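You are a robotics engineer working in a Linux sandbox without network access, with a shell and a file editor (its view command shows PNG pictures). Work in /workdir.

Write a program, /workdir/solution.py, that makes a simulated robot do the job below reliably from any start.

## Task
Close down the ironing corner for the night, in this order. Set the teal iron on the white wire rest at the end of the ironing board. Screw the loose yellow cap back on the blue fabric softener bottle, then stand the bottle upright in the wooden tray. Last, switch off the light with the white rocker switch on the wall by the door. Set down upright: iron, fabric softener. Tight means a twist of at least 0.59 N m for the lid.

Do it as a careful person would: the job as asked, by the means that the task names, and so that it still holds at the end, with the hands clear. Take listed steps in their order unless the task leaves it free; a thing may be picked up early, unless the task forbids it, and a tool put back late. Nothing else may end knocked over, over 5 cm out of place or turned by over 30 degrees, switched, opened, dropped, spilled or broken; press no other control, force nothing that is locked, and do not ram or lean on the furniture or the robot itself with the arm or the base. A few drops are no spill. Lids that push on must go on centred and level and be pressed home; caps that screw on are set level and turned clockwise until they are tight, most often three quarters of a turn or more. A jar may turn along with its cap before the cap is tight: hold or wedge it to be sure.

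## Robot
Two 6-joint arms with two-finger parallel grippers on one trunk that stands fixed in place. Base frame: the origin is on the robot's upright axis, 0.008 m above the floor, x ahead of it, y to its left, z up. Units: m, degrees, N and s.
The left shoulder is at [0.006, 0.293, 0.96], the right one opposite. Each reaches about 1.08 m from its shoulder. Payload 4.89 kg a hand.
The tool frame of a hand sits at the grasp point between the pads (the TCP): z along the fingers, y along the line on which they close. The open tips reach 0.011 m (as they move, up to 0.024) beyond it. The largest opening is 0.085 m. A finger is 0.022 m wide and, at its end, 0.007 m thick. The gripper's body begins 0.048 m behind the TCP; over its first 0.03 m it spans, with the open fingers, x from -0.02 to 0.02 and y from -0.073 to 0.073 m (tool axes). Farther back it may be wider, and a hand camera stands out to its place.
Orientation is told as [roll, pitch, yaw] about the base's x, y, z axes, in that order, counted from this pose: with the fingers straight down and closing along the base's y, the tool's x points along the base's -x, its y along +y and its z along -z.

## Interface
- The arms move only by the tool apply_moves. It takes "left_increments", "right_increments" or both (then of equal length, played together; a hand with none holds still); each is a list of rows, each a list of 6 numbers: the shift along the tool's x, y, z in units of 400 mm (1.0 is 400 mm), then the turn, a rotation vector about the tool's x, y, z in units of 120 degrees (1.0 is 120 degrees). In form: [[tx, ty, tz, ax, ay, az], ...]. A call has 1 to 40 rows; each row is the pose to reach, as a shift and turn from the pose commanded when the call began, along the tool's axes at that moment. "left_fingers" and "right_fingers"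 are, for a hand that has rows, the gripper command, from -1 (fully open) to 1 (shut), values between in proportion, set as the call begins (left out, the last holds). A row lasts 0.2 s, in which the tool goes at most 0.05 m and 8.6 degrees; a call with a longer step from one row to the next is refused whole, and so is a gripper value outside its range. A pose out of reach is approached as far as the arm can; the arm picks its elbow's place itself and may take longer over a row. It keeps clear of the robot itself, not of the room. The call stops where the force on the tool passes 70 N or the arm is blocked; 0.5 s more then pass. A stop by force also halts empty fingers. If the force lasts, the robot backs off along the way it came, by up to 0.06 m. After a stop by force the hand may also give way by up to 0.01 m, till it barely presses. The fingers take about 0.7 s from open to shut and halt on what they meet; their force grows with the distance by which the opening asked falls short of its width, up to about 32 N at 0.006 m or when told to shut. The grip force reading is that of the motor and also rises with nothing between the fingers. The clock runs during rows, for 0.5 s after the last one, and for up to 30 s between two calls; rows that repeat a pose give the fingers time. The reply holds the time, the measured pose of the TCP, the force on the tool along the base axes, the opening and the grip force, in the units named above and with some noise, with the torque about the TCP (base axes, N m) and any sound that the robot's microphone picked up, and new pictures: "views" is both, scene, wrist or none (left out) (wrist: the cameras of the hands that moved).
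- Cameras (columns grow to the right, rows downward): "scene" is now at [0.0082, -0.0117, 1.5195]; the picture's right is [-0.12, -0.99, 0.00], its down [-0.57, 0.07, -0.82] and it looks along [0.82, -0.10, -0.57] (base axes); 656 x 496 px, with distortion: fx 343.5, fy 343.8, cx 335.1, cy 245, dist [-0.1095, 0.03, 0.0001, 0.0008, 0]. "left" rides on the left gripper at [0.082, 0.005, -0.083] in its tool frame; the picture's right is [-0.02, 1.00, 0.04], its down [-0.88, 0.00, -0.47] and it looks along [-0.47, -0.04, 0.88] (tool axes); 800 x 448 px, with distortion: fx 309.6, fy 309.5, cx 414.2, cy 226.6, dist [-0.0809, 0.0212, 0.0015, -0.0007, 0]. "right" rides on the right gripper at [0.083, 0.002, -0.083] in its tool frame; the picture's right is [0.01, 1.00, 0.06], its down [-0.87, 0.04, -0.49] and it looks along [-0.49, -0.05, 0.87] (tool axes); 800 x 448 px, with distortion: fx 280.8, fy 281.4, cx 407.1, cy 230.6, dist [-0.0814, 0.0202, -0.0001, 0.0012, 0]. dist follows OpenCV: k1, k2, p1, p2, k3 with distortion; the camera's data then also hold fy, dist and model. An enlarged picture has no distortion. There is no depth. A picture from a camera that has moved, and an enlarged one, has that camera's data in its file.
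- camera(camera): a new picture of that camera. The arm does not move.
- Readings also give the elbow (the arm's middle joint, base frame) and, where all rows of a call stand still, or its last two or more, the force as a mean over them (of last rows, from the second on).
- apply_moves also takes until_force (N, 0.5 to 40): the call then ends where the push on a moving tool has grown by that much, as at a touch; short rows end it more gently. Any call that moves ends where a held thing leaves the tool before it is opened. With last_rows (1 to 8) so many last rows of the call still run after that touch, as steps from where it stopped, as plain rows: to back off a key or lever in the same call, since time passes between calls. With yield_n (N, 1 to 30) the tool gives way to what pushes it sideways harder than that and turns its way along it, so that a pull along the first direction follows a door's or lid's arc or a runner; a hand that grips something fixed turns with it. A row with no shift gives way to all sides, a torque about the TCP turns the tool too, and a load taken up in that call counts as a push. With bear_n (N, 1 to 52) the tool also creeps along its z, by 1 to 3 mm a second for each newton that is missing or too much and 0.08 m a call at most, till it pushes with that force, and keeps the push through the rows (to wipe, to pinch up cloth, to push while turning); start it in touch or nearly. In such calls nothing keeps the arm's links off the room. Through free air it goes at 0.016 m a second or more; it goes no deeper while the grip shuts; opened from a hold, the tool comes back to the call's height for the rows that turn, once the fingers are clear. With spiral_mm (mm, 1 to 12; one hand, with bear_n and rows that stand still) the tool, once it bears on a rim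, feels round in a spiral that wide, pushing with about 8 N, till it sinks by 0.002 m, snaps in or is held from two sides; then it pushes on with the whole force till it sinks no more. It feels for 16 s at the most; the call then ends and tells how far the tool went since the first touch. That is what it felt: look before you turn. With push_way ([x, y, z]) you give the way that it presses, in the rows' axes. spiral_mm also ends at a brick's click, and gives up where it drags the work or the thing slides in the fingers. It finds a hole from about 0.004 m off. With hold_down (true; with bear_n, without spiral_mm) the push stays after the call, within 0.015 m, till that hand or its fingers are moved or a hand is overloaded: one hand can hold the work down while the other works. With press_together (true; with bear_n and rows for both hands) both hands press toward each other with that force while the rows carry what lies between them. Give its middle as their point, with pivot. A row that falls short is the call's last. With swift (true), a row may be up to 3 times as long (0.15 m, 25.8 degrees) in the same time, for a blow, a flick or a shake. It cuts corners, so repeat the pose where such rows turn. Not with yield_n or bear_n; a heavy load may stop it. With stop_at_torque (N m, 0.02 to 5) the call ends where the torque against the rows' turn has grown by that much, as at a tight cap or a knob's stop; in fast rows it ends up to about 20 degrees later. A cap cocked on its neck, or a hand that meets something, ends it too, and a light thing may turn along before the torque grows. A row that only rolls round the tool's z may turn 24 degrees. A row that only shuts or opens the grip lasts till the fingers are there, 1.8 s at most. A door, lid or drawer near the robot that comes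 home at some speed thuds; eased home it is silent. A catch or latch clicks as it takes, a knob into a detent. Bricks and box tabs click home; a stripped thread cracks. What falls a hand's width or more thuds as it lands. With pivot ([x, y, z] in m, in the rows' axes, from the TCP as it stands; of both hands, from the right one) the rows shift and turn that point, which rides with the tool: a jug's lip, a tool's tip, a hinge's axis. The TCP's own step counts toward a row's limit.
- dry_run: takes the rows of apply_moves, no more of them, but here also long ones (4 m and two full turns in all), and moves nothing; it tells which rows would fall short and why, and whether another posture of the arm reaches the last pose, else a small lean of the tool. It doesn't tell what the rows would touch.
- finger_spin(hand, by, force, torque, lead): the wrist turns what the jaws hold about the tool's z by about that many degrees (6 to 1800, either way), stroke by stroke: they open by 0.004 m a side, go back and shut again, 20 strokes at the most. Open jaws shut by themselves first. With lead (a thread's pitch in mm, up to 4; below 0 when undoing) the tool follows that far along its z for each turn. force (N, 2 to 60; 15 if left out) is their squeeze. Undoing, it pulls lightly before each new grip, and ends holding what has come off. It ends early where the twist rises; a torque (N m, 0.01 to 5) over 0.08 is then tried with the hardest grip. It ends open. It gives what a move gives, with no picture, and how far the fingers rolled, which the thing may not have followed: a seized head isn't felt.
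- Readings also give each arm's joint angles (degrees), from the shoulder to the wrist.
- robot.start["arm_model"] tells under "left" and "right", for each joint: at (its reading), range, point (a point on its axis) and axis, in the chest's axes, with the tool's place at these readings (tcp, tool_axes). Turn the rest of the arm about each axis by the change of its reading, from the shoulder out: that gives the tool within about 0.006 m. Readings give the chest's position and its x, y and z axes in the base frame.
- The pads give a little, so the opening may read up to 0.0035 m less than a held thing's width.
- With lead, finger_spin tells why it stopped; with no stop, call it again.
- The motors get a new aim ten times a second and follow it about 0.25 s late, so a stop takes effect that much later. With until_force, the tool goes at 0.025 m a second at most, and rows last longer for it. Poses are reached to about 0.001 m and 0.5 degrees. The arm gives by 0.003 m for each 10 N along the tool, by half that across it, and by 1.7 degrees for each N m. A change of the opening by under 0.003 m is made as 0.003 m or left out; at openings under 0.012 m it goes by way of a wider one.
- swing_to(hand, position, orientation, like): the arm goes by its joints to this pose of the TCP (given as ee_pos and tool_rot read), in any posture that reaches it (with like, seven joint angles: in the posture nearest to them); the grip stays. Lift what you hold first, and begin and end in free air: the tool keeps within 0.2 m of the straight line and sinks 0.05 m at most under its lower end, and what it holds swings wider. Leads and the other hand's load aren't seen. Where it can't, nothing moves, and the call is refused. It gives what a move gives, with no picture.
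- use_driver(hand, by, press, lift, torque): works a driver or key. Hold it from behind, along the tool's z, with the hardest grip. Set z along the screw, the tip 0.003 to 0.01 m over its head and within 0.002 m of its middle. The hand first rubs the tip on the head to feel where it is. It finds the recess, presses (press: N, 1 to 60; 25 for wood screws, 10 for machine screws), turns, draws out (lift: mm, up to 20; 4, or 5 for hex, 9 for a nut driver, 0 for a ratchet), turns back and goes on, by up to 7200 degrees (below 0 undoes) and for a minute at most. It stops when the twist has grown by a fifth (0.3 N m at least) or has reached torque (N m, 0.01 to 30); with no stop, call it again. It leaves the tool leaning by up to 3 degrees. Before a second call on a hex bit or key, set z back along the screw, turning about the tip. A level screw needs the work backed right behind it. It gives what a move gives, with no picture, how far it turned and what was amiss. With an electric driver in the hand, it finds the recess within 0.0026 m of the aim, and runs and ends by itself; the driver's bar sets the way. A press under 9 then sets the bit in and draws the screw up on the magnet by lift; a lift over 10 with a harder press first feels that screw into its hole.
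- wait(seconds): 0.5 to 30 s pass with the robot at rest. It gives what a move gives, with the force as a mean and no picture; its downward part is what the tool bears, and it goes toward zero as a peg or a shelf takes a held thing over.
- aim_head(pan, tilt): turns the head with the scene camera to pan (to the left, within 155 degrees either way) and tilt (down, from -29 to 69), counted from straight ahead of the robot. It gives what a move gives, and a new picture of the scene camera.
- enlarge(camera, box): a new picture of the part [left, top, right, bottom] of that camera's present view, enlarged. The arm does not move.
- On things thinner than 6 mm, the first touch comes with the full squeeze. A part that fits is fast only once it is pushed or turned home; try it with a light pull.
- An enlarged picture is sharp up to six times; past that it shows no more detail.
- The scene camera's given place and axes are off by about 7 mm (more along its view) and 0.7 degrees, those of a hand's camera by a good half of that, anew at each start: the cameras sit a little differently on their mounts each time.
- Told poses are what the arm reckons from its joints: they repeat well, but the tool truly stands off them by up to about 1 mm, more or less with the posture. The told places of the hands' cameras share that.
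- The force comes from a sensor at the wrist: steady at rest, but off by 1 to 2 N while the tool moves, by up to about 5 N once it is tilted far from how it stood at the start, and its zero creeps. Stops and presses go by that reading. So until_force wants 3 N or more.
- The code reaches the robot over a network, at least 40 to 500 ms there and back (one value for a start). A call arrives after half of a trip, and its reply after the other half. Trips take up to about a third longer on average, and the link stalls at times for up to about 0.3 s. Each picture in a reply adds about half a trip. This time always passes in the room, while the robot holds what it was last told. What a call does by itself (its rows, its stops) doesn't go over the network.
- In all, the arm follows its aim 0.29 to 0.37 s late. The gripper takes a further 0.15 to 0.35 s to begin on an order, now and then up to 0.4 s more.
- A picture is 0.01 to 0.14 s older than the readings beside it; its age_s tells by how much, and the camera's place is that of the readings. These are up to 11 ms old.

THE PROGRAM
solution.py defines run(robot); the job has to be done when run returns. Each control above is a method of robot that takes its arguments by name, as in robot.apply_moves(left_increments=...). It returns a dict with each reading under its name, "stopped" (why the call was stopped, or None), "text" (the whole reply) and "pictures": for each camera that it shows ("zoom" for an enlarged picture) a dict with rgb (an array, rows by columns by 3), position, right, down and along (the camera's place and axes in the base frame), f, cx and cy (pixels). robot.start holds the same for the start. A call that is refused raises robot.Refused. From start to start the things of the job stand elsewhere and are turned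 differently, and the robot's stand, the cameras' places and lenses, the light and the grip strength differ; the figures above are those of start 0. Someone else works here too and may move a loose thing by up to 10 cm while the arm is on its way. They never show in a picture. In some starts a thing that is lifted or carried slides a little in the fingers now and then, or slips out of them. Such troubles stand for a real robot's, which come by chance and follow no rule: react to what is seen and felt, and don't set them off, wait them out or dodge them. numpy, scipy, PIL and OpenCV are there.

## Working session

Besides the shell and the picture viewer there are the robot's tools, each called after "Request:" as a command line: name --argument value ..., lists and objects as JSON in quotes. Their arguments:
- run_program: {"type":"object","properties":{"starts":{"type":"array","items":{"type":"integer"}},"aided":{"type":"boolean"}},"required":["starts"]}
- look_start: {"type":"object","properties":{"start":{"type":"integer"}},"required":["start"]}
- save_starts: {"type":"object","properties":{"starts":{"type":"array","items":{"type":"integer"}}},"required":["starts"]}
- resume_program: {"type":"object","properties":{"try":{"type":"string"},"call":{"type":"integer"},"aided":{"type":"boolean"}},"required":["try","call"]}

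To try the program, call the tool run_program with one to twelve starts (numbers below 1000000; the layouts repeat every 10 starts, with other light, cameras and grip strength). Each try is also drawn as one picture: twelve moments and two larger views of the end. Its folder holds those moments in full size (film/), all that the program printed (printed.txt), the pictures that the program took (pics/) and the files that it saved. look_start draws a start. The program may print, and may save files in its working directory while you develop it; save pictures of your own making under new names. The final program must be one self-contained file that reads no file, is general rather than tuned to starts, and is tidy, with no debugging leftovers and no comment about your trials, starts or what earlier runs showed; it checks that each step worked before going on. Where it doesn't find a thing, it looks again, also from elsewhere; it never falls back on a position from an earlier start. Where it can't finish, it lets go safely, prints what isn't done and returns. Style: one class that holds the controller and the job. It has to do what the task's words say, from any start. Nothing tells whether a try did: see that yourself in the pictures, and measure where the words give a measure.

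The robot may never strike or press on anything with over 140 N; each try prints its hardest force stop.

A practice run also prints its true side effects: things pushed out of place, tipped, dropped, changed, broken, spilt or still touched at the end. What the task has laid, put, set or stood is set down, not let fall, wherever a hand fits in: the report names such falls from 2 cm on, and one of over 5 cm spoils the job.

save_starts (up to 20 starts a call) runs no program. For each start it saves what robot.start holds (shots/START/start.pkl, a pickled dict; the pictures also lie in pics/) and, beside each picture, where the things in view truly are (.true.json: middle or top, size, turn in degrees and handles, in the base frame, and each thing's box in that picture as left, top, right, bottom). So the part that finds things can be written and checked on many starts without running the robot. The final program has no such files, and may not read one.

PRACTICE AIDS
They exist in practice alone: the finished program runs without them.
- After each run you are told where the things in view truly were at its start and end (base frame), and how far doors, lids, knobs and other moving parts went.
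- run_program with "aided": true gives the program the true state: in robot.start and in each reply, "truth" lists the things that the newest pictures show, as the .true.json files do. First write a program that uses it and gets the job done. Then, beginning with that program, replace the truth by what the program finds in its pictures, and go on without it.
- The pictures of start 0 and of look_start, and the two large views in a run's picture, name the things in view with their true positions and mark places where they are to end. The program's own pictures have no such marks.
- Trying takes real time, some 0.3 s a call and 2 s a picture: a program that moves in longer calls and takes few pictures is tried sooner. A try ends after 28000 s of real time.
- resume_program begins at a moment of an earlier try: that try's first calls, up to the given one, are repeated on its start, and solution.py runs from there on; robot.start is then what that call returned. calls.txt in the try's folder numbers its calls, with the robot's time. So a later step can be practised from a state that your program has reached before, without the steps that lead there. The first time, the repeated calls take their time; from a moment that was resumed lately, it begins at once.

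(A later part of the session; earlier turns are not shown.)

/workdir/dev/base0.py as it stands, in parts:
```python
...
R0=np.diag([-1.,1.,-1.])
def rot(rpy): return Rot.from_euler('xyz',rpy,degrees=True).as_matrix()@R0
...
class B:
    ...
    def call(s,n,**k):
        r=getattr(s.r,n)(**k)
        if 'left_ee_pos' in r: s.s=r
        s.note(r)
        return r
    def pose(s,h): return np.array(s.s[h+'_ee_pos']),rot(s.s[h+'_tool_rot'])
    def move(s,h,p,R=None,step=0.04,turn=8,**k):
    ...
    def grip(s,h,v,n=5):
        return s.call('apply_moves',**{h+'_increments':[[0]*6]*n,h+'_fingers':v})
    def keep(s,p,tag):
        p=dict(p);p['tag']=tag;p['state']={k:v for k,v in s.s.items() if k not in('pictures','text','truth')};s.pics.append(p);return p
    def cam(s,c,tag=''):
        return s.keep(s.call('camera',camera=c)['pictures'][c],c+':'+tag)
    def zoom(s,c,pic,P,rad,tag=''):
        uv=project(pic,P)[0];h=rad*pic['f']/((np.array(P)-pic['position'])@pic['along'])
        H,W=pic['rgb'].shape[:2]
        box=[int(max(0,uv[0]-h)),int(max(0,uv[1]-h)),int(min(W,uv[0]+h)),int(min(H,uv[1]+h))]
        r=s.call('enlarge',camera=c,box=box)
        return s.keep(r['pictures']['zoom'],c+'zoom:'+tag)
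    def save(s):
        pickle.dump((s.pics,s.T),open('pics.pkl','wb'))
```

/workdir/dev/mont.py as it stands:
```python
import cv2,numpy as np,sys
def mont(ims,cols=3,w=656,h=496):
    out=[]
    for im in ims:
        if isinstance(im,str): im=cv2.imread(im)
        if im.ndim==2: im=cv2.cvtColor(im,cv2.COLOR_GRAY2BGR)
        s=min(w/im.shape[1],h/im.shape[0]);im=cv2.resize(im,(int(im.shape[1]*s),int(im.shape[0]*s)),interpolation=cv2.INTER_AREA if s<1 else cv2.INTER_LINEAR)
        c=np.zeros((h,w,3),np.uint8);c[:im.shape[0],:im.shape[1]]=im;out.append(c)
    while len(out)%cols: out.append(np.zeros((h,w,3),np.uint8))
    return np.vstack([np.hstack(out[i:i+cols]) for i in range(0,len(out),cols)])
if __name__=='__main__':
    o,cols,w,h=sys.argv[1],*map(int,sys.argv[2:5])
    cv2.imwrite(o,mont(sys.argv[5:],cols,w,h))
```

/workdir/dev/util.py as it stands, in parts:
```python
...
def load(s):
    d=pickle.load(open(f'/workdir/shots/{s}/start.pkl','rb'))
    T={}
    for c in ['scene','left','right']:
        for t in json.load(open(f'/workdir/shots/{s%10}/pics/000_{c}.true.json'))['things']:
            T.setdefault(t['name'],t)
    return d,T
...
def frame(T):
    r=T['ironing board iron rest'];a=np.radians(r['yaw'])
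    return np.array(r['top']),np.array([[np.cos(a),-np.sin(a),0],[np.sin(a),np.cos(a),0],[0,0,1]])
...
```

View /workdir/v/a.png

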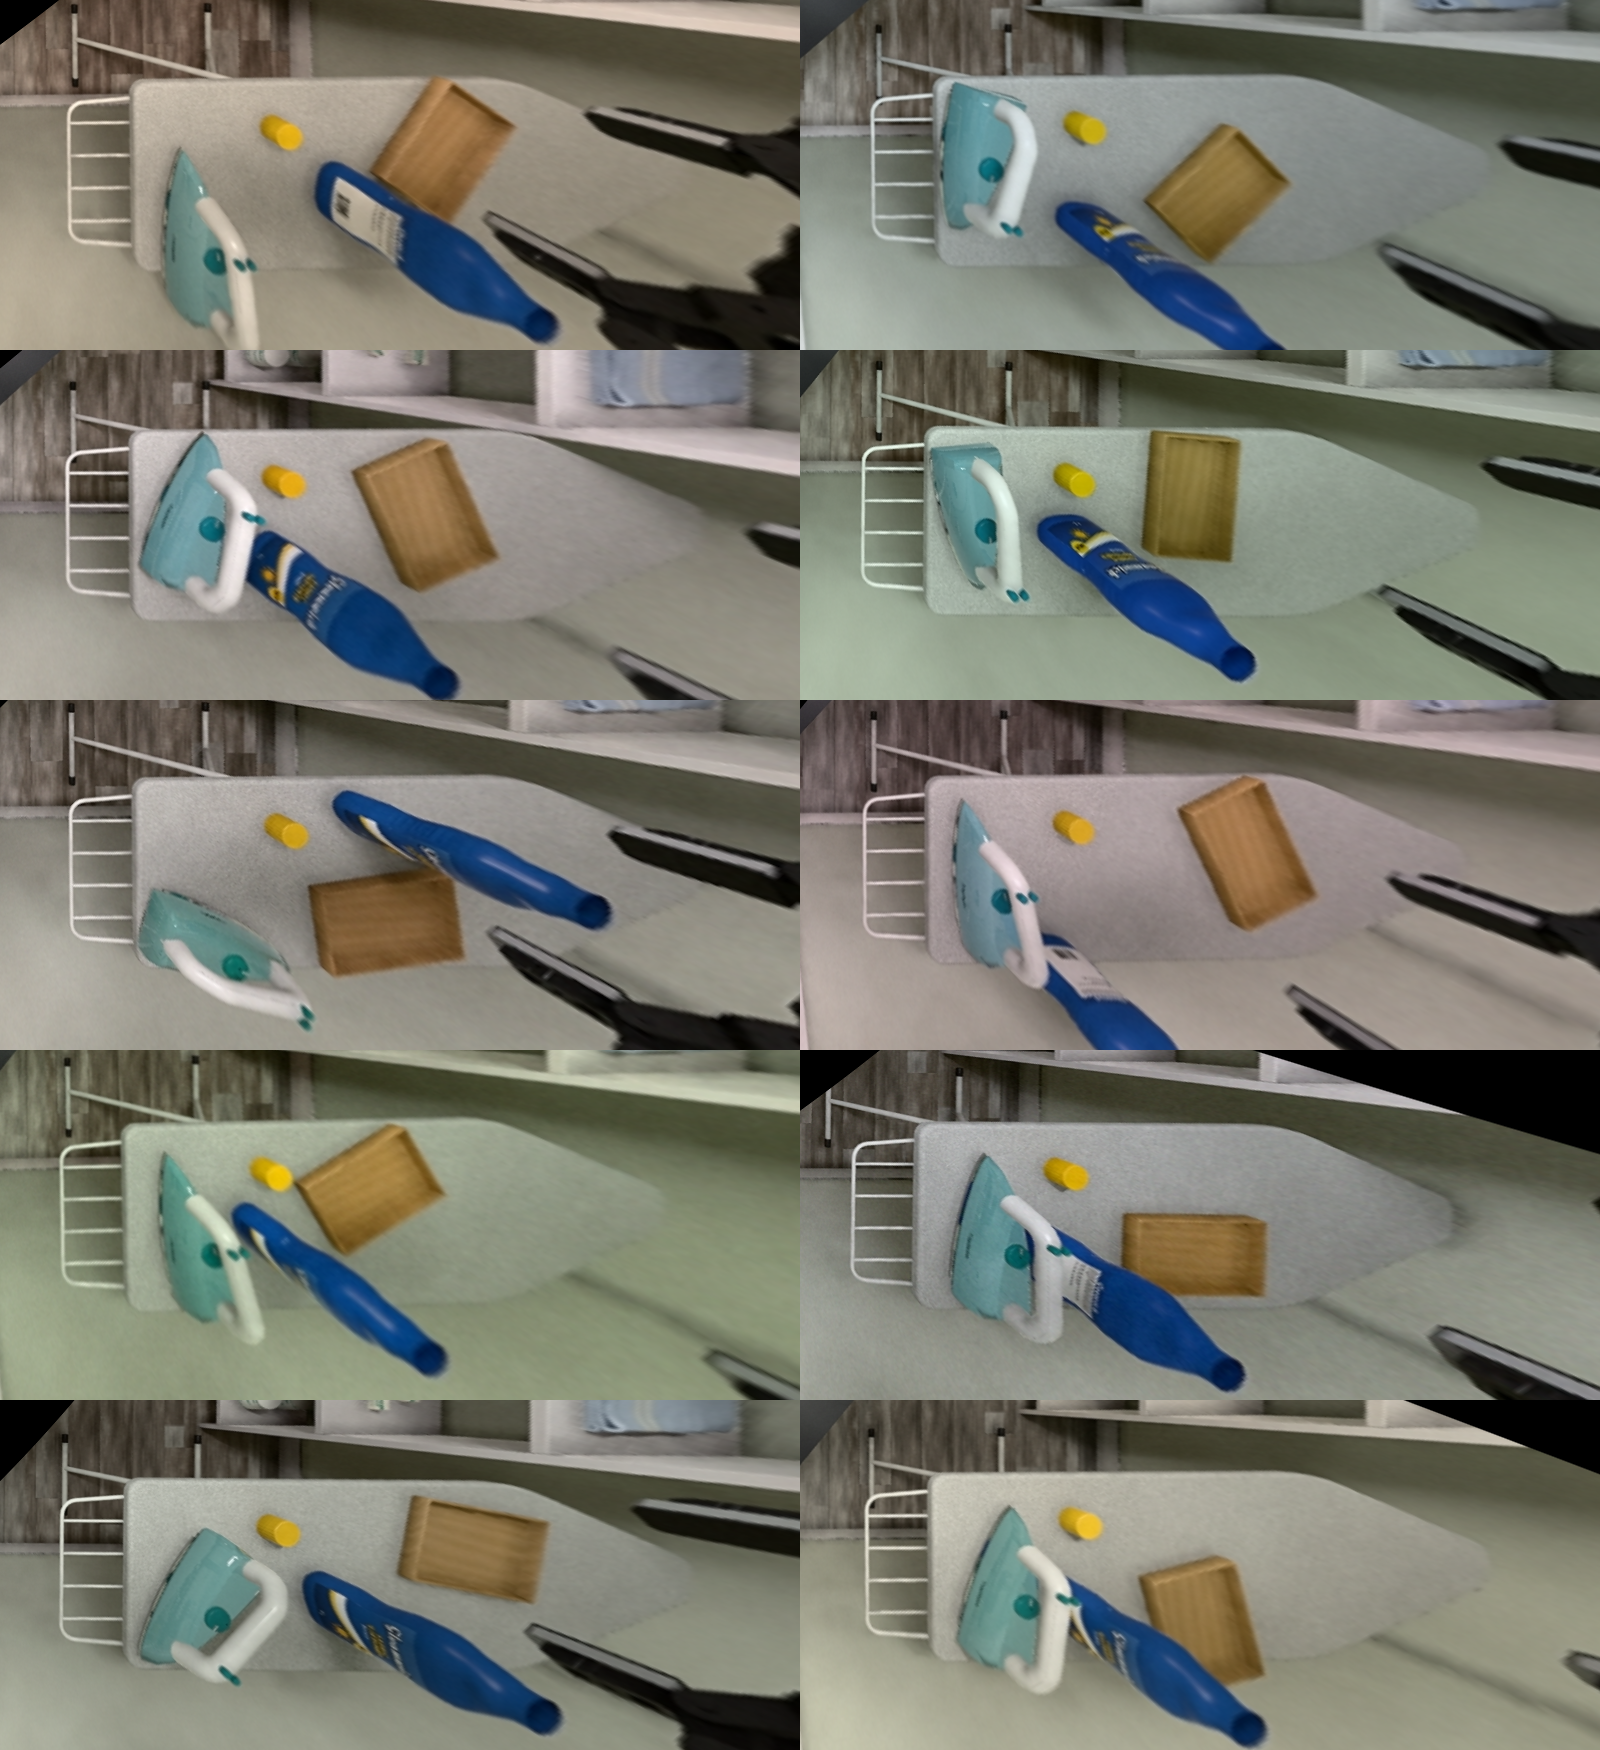

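```bash
cd /workdir; cat >> dev/base0.py <<'E'
UP=np.array([0,0,1.])
def tool(heading,pitch=90,roll=0):
    """heading: where the fingers lean to; the camera is on the opposite/under side"""
    return Rot.from_euler('ZY',[heading,pitch-90],degrees=True).as_matrix()@R0@Rot.from_euler('z',roll,degrees=True).as_matrix()
def ik(h,p,R):
    M=np.diag([1,-1.,1]) if h=='left' else np.eye(3)
    p=M@p;x=M@R[:,0];z=M@R[:,2]
    b=np.array([0.06,-0.42,0.96]);c=p-0.242*z-b
    rho=np.hypot(*c[:2])
    q1=np.arctan2(c[1],c[0])-np.arcsin(0.134/rho)
    u=np.array([np.cos(q1),np.sin(q1),0]);n=np.cross(UP,u)
    q6=np.arccos(z@n);w=np.cross(z,n)/np.sin(q6)
    k=c-0.1*w;a,hh=k@u,k[2];D=np.hypot(a,hh)
    cs=(D*D-0.425**2-0.392**2)/(2*0.425*0.392)
    if abs(cs)>1: return None
    q4=np.arccos(cs);q2=np.arctan2(a,hh)-np.arctan2(0.392*np.sin(q4),0.425+0.392*cs)
    q5=q2+q4+np.pi/2-np.arctan2(w@u,w[2])
    q7=np.arctan2(np.cross(-w,x)@z,-w@x)
    return np.degrees([q1,q2,0,q4,q5,q6,q7])
E
python3 - <<'E'
import sys; sys.path.insert(0,'dev')
from util import *
np.set_printoptions(precision=3,suppress=True,linewidth=200)
for s in range(10):
    d,T=load(s);o,A=frame(T);yaw=T['ironing board iron rest']['yaw']
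    if s<2:
      for h in ['left','right']:
        print(ik(h,np.array(d[h+'_ee_pos']),rot(d[h+'_tool_rot'])),d[h+'_joint angles'])
    f=lambda p:((np.array(p)-o)@A)
    b=np.array(T['fabric softener']['centre']);b[2]=T['fabric softener']['foot_top_z'][1]
    print(s,'L',f([0.06,.42,.96]),'R',f([0.06,-.42,.96]),d['chest position'],d['arm_model']['left']['point'][0],[None if (q:=ik(h,p,tool(0))) is None else round(q[3]) for p in (b,np.array(T['iron']['handles'][0])+[0,0,.05],o+[0,0,.2]) for h in ['left','right']])
E
```

```text
[22.928 -8.355  0.    69.294 60.939 90.    22.928] [22.9, -8.4, 0.0, 69.3, 61.0, 90.0, 22.9]
[24.112 -7.026  0.    68.112 61.177 90.041 24.012] [24.1, -7.1, 0.0, 68.2, 61.2, 90.0, 24.0]
0 L [0.072 0.726 0.107] R [-0.532  0.142  0.107] [0.0, -0.0, 0.96] [0.06, 0.42, 0.0] [None, None, 35, 62, 62, 96]
[ 17.016 -13.971   0.     71.549  57.578  90.     17.116] [17.0, -14.0, 0.0, 71.5, 57.6, 90.0, 17.0]
[24.33  -5.934  0.    65.329 59.394 90.    24.33 ] [24.3, -5.9, 0.0, 65.3, 59.4, 90.0, 24.3]
1 L [0.107 0.608 0.096] R [-0.536  0.068  0.096] [0.0001, -0.0001, 0.96] [0.06, 0.42, 0.0] [44, None, 93, 78, 83, 96]
2 L [0.072 0.604 0.099] R [-0.552  0.042  0.099] [0.0, -0.0001, 0.96] [0.06, 0.42, 0.0] [55, None, 93, 66, 85, 94]
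3 L [0.08  0.724 0.094] R [-0.448  0.071  0.094] [0.0001, 0.0001, 0.96] [0.06, 0.42, 0.0] [28, 23, 69, 90, 60, 108]
4 L [0.057 0.676 0.107] R [-0.586  0.136  0.107] [-0.0001, 0.0, 0.96] [0.06, 0.42, 0.0] [56, None, 44, 35, 73, 87]
5 L [0.064 0.687 0.104] R [-0.509  0.073  0.104] [-0.0001, -0.0001, 0.96] [0.06, 0.42, 0.0] [None, None, 71, 75, 70, 101]
6 L [0.049 0.734 0.09 ] R [-0.48   0.081  0.09 ] [-0.0001, -0.0002, 0.9598] [0.06, 0.42, 0.0] [17, 7, 55, 75, 58, 103]
7 L [-0.043  0.629  0.097] R [-0.695  0.101  0.097] [-0.0001, 0.0001, 0.96] [0.06, 0.42, 0.0] [35, None, 71, None, 81, 67]
8 L [0.022 0.633 0.1  ] R [-0.529 -0.001  0.1  ] [-0.0, 0.0002, 0.96] [0.06, 0.42, 0.0] [21, None, 71, 68, 81, 98]
9 L [0.065 0.656 0.095] R [-0.475  0.012  0.095] [0.0, -0.0001, 0.96] [0.06, 0.42, 0.0] [34, 14, 71, 75, 75, 105]
```

```bash
cd /workdir; cat dev/base0.py > solution.py; cat >> solution.py <<'E'
def run(robot):
    np.set_printoptions(precision=4,suppress=True,linewidth=200)
    b=B(robot);T=b.T
    def rep(tag,h='left'):
        s=b.s;print(tag,s['time_s'],s[h+'_ee_pos'],s[h+'_tool_rot'],'F',s[h+'_ft_force'],'M',s[h+'_wrist_torque'],'w',s[h+'_grip_width'],s[h+'_finger_force'],s['stopped'],{k:v for k,v in s.items() if not k.startswith(('left_','right_','chest','head','pict','truth','text','time','stopp'))})
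    b.move('right',[0.28,-0.2,1.45])
    b.move('left',[0.33,0.3,1.45])
    rest=np.array(T['ironing board iron rest']['top']);Y=T['ironing board iron rest']['yaw']
    A=Rot.from_euler('z',Y,degrees=True).as_matrix()
    W=lambda x,y,z:rest+A@[x,y,z+0.019]
    sc=b.cam('scene')
    for x in (0.05,0.3,0.6): b.zoom('scene',sc,W(x,0,0.05),0.22,'board')
    ir=T['iron'];c=np.array(ir['centre']);hd=ir['yaw']
    for (x,y,z,H,P) in [(0.3,0.15,0.36,0,90),(0.15,0.2,0.3,-40,80),(0.1,0.1,0.32,Y,90),(0.0,0.05,0.22,Y,70),(0.0,0.0,0.2,Y-90,90)]:
        b.move('left',W(x,y,z),tool(H,P));rep('view');b.cam('left','v')
        b.keep(b.call('enlarge',camera='left',box=[200,40,600,264])['pictures']['zoom'],'leftzoom:v')
    b.move('left',c+[0,0,0.2],tool(hd));p=b.cam('left','overiron')
    g=np.array(ir['handles'][0])
    b.grip('left',-0.6)
    b.move('left',g+[0,0,-0.005],tool(hd),step=0.02);rep('at');b.cam('left','atiron')
    b.grip('left',1,7);rep('grip')
    b.move('left',g+[0,0,0.02],step=0.005);rep('lift');print(b.call('wait',seconds=0.5)['text']);b.cam('left','lifted');b.cam('scene');print(T['iron'])
    ax=A@[0,-1,0]
    tgt=W(-0.006,0,0)+ax*0.01;tgt[2]=g[2]+0.02
    b.move('left',tgt,tool(Y-90),step=0.02,turn=4);rep('over');b.cam('left','overrest');sc=b.cam('scene');print(T['iron'])
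    b.move('left',b.pose('left')[0]-[0,0,0.07],step=0.003,until_force=14);rep('down')
    b.call('wait',seconds=0.5);rep('wait');b.zoom('scene',sc,W(0,0,0.05),0.22,'onrest');print(T['iron'])
    b.grip('left',-0.6);rep('open')
    b.move('left',b.pose('left')[0]+[0,0,0.2]);b.cam('left','placed');b.zoom('scene',sc,W(0,0,0.05),0.22,'onrest');print(T['iron'])
    b.grip('left',-1)
    for (x,y,z,H,P) in [(0.2,0.1,0.25,-10,50),(0.15,-0.03,0.2,35,50),(0.2,0.1,0.3,-10,70),(0.4,0.15,0.2,-65,50),(0.346,0.097,0.15,-40,90),(0.346,0.097,0.32,40,90),(0.309,-0.053,0.32,0,90)]:
        b.move('left',W(x,y,z),tool(H,P));rep('view');b.cam('left','v')
        b.keep(b.call('enlarge',camera='left',box=[200,40,600,264])['pictures']['zoom'],'leftzoom:v')
    b.save()
E
```

```text
(no output)
```

Request:
run_program --starts '[2]' --aided true

```text
start 2: the program ran to its end; ended at 60 s after 63 calls; force stops 0; side effects: none; picture: runs/003_start2/film.png
truly, at the start (base frame, m): iron middle [0.524, 0.119, 0.955], turned -57.0 degrees; ironing board iron rest top [0.461, -0.038, 0.861], turned 48.0 degrees; fabric softener middle [0.707, 0.156, 1.011], turned -75.0 degrees; guest amenity tray top [0.842, 0.442, 0.886], turned -18.0 degrees; laundry light switch middle [0.663, -0.382, 1.201], turned to 12.0 degrees (shut -12.0, open 12.0); iron heat dial middle [0.532, 0.107, 0.959], turned to 0.0 degrees (shut 0.0, open 270.0)
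truly, at the end (base frame, m): iron middle [0.457, -0.042, 0.937], turned -42.0 degrees; fabric softener middle [0.707, 0.156, 1.011], turned -75.0 degrees; guest amenity tray top [0.842, 0.442, 0.886], turned -18.0 degrees; laundry light switch middle [0.663, -0.382, 1.201], turned to 12.0 degrees (shut -12.0, open 12.0); lid middle [0.613, 0.282, 0.898], turned 48.0 degrees; iron heat dial middle [0.468, -0.052, 0.94], turned to 0.0 degrees (shut 0.0, open 270.0); guest amenity tray middle [0.842, 0.442, 0.893], turned -18.0 degrees
truly, parts that move: laundry light switch turns from -12 (shut) to 12 (open) degrees: 12 at the start, 12 to 12 on the way, 12 at the end; iron heat dial turns from 0 (shut) to 270 (open) degrees: 0 at the start, 0 to 0 on the way, 0 at the end
 -43.0, 'tilt': 1, 'foot_top_z': [0.904, 1.059], 'handles': [[0.464, -0.049, 1.035]]}
STOP stopped in row 19 (left hand): the force on the tool changed by as much as was asked; the commanded pose now lies on the row's line, as far along as the tool got
down 36.0 [0.4641, -0.049, 0.9855] [-0.1, -0.5, -42.3] F [0.5, 0.3, -10.5] M [-0.05, -0.03, 0.04] w 0.0288 34.8 stopped in row 19 (left hand): the force on the tool changed by as much as was asked; the commanded pose now lies on the row's line, as far along as the tool got {"left joints allow a turn about the tool's z of": [170.0, -180.0]}
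wait 37.1 [0.4641, -0.049, 0.9855] [-0.1, -0.4, -42.4] F [0.0, 0.1, -11.9] M [0.01, 0.01, 0.02] w 0.0288 34.8 None {}
{'name': 'iron', 'centre': [0.457, -0.042, 0.937], 'size': [0.28, 0.115, 0.151], 'yaw': -43.0, 'tilt': 0, 'foot_top_z': [0.861, 1.013], 'handles': [[0.464, -0.049, 0.99]]}
open 39.5 [0.4641, -0.0491, 0.9855] [0.0, -0.2, -42.0] F [-0.1, 0.3, -0.1] M [-0.05, -0.01, 0.01] w 0.0685 0.0 None {"left joints allow a turn about the tool's z of": [170.0, -180.0]}
{'name': 'iron', 'centre': [0.457, -0.042, 0.937], 'size': [0.28, 0.115, 0.151], 'yaw': -42.0, 'tilt': 1, 'foot_top_z': [0.86, 1.013], 'handles': [[0.464, -0.048, 0.99]]}
view 45.5 [0.5209, 0.178, 1.13] [0.0, -39.9, -10.1] F [0.2, -1.3, 0.7] M [0.1, 0.13, 0.16] w 0.0853 0.1 None {"left joints allow a turn about the tool's z of": [170.0, -170.0]}
view 47.8 [0.5842, 0.0531, 1.0797] [0.1, -40.1, 34.9] F [1.2, -0.5, 2.0] M [-0.08, 0.29, 0.12] w 0.0853 0.1 None {"left joints allow a turn about the tool's z of": [240.0, -110.0]}
view 50.3 [0.5197, 0.1772, 1.1807] [-0.3, -20.2, -9.9] F [0.2, -0.5, 0.3] M [0.04, 0.05, 0.04] w 0.0853 0.1 None {"left joints allow a turn about the tool's z of": [170.0, -170.0]}
view 52.8 [0.6175, 0.3606, 1.0806] [-0.1, -40.0, -65.0] F [-1.4, -0.8, -1.3] M [-0.07, -0.14, 0.18] w 0.0853 0.0 None {"left joints allow a turn about the tool's z of": [80.0, -260.0]}
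view 54.9 [0.6208, 0.2841, 1.0302] [0.4, 0.1, -39.9] F [0.0, 0.4, 0.2] M [-0.07, -0.01, 0.02] w 0.0853 0.1 None {"left joints allow a turn about the tool's z of": [130.0, -210.0]}
view 57.8 [0.6201, 0.2843, 1.1993] [0.1, 0.3, 40.2] F [-0.4, 0.6, -0.2] M [-0.09, -0.05, 0.0] w 0.0853 0.1 None {"left joints allow a turn about the tool's z of": [210.0, -130.0]}
view 59.9 [0.707, 0.156, 1.2] [0.1, -0.3, -0.2] F [-0.3, 0.4, 0.1] M [-0.07, -0.04, 0.01] w 0.0853 0.0 None {"left joints allow a turn about the tool's z of": [180.0, -160.0]}
```

```bash
cd /workdir; cut -c1-260 runs/003_start2/printed.txt | head -42; ls runs/003_start2/pics/*.png | wc -l; python3 dev/mont.py v/a.png 3 660 370 $(ls runs/003_start2/pics/*.png | sed -n 8,22p); python3 dev/mont.py v/b.png 3 660 370 $(ls runs/003_start2/pics/*.png | sed -n 24,41p); python3 -c "
import pickle;print(pickle.load(open('runs/003_start2/pics.pkl','rb'))[1])"
```

```text
view 6.1 [0.5496, 0.2863, 1.2388] [0.2, 0.2, 0.0] F [-0.1, -0.2, 0.2] M [0.02, -0.01, 0.01] w 0.0853 0.1 None {"left joints allow a turn about the tool's z of": [170.0, -170.0]}
view 8.2 [0.4132, 0.2077, 1.1799] [0.0, -9.8, -40.2] F [0.1, 0.1, 0.1] M [-0.03, 0.03, 0.0] w 0.0853 0.0 None {"left joints allow a turn about the tool's z of": [140.0, -200.0]}
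view 11.5 [0.4538, 0.1032, 1.2009] [-0.3, 0.0, 48.1] F [-0.1, 0.4, -0.1] M [-0.07, -0.01, 0.01] w 0.0853 0.0 None {"left joints allow a turn about the tool's z of": [240.0, -100.0]}
view 13.2 [0.4237, -0.0042, 1.0999] [0.0, -20.1, 48.3] F [0.9, 0.1, 1.1] M [-0.06, 0.15, 0.04] w 0.0853 0.0 None {"left joints allow a turn about the tool's z of": [260.0, -80.0]}
view 16.5 [0.4604, -0.038, 1.0801] [-0.3, 0.2, -42.0] F [-0.4, 0.4, 0.0] M [-0.07, -0.05, 0.01] w 0.0853 0.1 None {"left joints allow a turn about the tool's z of": [160.0, -180.0]}
at 22.8 [0.5304, 0.1107, 1.0035] [0.0, 0.1, -56.8] F [-0.2, 0.4, 0.2] M [-0.06, -0.02, 0.02] w 0.0685 0.1 None {"left joints allow a turn about the tool's z of": [130.0, -210.0]}
grip 25.8 [0.5301, 0.1104, 1.0036] [0.1, 0.1, -56.7] F [-1.6, -1.5, 0.6] M [0.14, 0.22, 0.03] w 0.0288 35.2 None {"left joints allow a turn about the tool's z of": [130.0, -210.0]}
lift 27.6 [0.5301, 0.1117, 1.0286] [0.0, 0.1, -56.8] F [0.5, 0.5, -12.5] M [-0.05, 0.07, 0.0] w 0.0288 35.2 None {"left joints allow a turn about the tool's z of": [130.0, -210.0]}
time_s: 28.7
left_ee_pos: [0.5302, 0.1117, 1.0286]
left_tool_rot: [0.0, 0.1, -56.8]
left_ft_force: [0.3, 0.3, -12.4]
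left_mean force: [0.25, 0.35, -12.53]
left_wrist_torque: [-0.02, 0.06, 0.0]
left_grip_width: 0.0288
left_finger_force: 35.1
left_joint angles: [19.5, 9.4, 0.0, 96.6, 106.0, 90.1, -37.3]
left_elbow: [0.123, 0.39, 1.379]
right_ee_pos: [0.2798, -0.1997, 1.45]
right_tool_rot: [0.0, 0.0, 0.0]
right_ft_force: [0.1, 0.1, 0.3]
right_mean force: [0.12, -0.13, 0.35]
right_wrist_torque: [0.0, 0.01, 0.02]
right_grip_width: 0.0853
right_finger_force: 0.0
right_joint angles: [19.6, -7.8, 0.0, 45.3, 37.5, 90.0, 19.6]
right_elbow: [0.003, -0.4331, 1.3812]
chest position: [0.0002, -0.0001, 0.96]
chest axes: [[1.0, 0.0, -0.0002], [0.0, 1.0, 0.0], [0.0002, 0.0, 1.0]]
head pan, tilt: [-3.2, 40.8]
{'name': 'iron', 'centre': [0.525, 0.12, 0.981], 'size': [0.28, 0.115, 0.151], 'yaw': -57.0, 'tilt': 0, 'foot_top_z': [0.905, 1.056], 'handles': [[0.53, 0.112, 1.034]]}
over 31.4 [0.4642, -0.0491, 1.0297] [-0.1, -0.4, -42.4] F [-0.1, -0.1, -12.5] M [0.05, 0.0, 0.0] w 0.0288 34.5 None {"left joints allow a turn about the tool's z of": [170.0, -180.0]}
{'name': 'iron', 'centre': [0.457, -0.043, 0.981], 'size': [0.28, 0.115, 0.151], 'yaw': -43.0, 'tilt': 1, 'foot_top_z': [0.904, 1.059], 'handles': [[0.464, -0.049, 1.035]]}
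STOP stopped in row 19 (left hand): the force on the tool changed by as much as was asked; the commanded pose now lies on the row's line, as far along as the tool got
down 36.0 [0.4641, -0.049, 0.9855] [-0.1, -0.5, -42.3] F [0.5, 0.3, -10.5] M [-0.05, -0.03, 0.04] w 0.0288 34.8 stopped in row 19 (left hand): the force on the tool changed by as much as was asked; the commanded pose now lies on the row's line, as far along as
wait 37.1 [0.4641, -0.049, 0.9855] [-0.1, -0.4, -42.4] F [0.0, 0.1, -11.9] M [0.01, 0.01, 0.02] w 0.0288 34.8 None {}
{'name': 'iron', 'centre': [0.457, -0.042, 0.937], 'size': [0.28, 0.115, 0.151], 'yaw': -43.0, 'tilt': 0, 'foot_top_z': [0.861, 1.013], 'handles': [[0.464, -0.049, 0.99]]}
open 39.5 [0.4641, -0.0491, 0.9855] [0.0, -0.2, -42.0] F [-0.1, 0.3, -0.1] M [-0.05, -0.01, 0.01] w 0.0685 0.0 None {"left joints allow a turn about the tool's z of": [170.0, -180.0]}
{'name': 'iron', 'centre': [0.457, -0.042, 0.937], 'size': [0.28, 0.115, 0.151], 'yaw': -42.0, 'tilt': 1, 'foot_top_z': [0.86, 1.013], 'handles': [[0.464, -0.048, 0.99]]}
view 45.5 [0.5209, 0.178, 1.13] [0.0, -39.9, -10.1] F [0.2, -1.3, 0.7] M [0.1, 0.13, 0.16] w 0.0853 0.1 None {"left joints allow a turn about the tool's z of": [170.0, -170.0]}
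view 47.8 [0.5842, 0.0531, 1.0797] [0.1, -40.1, 34.9] F [1.2, -0.5, 2.0] M [-0.08, 0.29, 0.12] w 0.0853 0.1 None {"left joints allow a turn about the tool's z of": [240.0, -110.0]}
view 50.3 [0.5197, 0.1772, 1.1807] [-0.3, -20.2, -9.9] F [0.2, -0.5, 0.3] M [0.04, 0.05, 0.04] w 0.0853 0.1 None {"left joints allow a turn about the tool's z of": [170.0, -170.0]}
40
{'iron': {'name': 'iron', 'centre': [0.457, -0.042, 0.937], 'size': [0.28, 0.115, 0.151], 'yaw': -42.0, 'tilt': 1, 'foot_top_z': [0.86, 1.013], 'handles': [[0.464, -0.048, 0.99]]}, 'ironing board iron rest': {'name': 'ironing board iron rest', 'top': [0.461, -0.038, 0.861], 'size': [0.1, 0.24], 'yaw': 48.0}, 'fabric softener': {'name': 'fabric softener', 'centre': [0.707, 0.156, 1.011], 'size': [0.112, 0.066, 0.263], 'yaw': -75.0, 'tilt': 0, 'foot_top_z': [0.88, 1.143]}, 'guest amenity tray': {'name': 'guest amenity tray', 'centre': [0.842, 0.442, 0.893], 'size': [0.243, 0.166, 0.027], 'yaw': -18.0, 'tilt': 0, 'foot_top_z': [0.88, 0.907]}, 'laundry light switch': {'name': 'laundry light switch', 'centre': [0.663, -0.382, 1.201], 'handles': [[0.66, -0.379, 1.202]], 'moves': 'turns', 'axis': [0.67, 0.74, 0.0], 'pivot': [0.665, -0.383, 1.2], 'now': 12.0, 'shut_open': [-12.0, 12.0]}, 'iron heat dial': {'name': 'iron heat dial', 'centre': [0.468, -0.052, 0.94], 'handles': [[0.468, -0.052, 0.941]], 'moves': 'turns', 'axis': [0.0, -0.01, -1.0], 'pivot': [0.468, -0.052, 0.935], 'now': 0.0, 'shut_open': [0.0, 270.0]}, 'lid': {'name': 'lid', 'centre': [0.613, 0.282, 0.898], 'size': [0.05, 0.05, 0.036], 'yaw': 48.0, 'tilt': 0, 'foot_top_z': [0.88, 0.916]}, 'ironing board': {'name': 'ironing board', 'centre': [0.833, 0.378, 0.439], 'size': [1.251, 0.38, 0.881], 'yaw': 48.0, 'tilt': 0, 'foot_top_z': [-0.002, 0.88], 'handles':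 [[0.972, 0.254, 0.865]]}}
```

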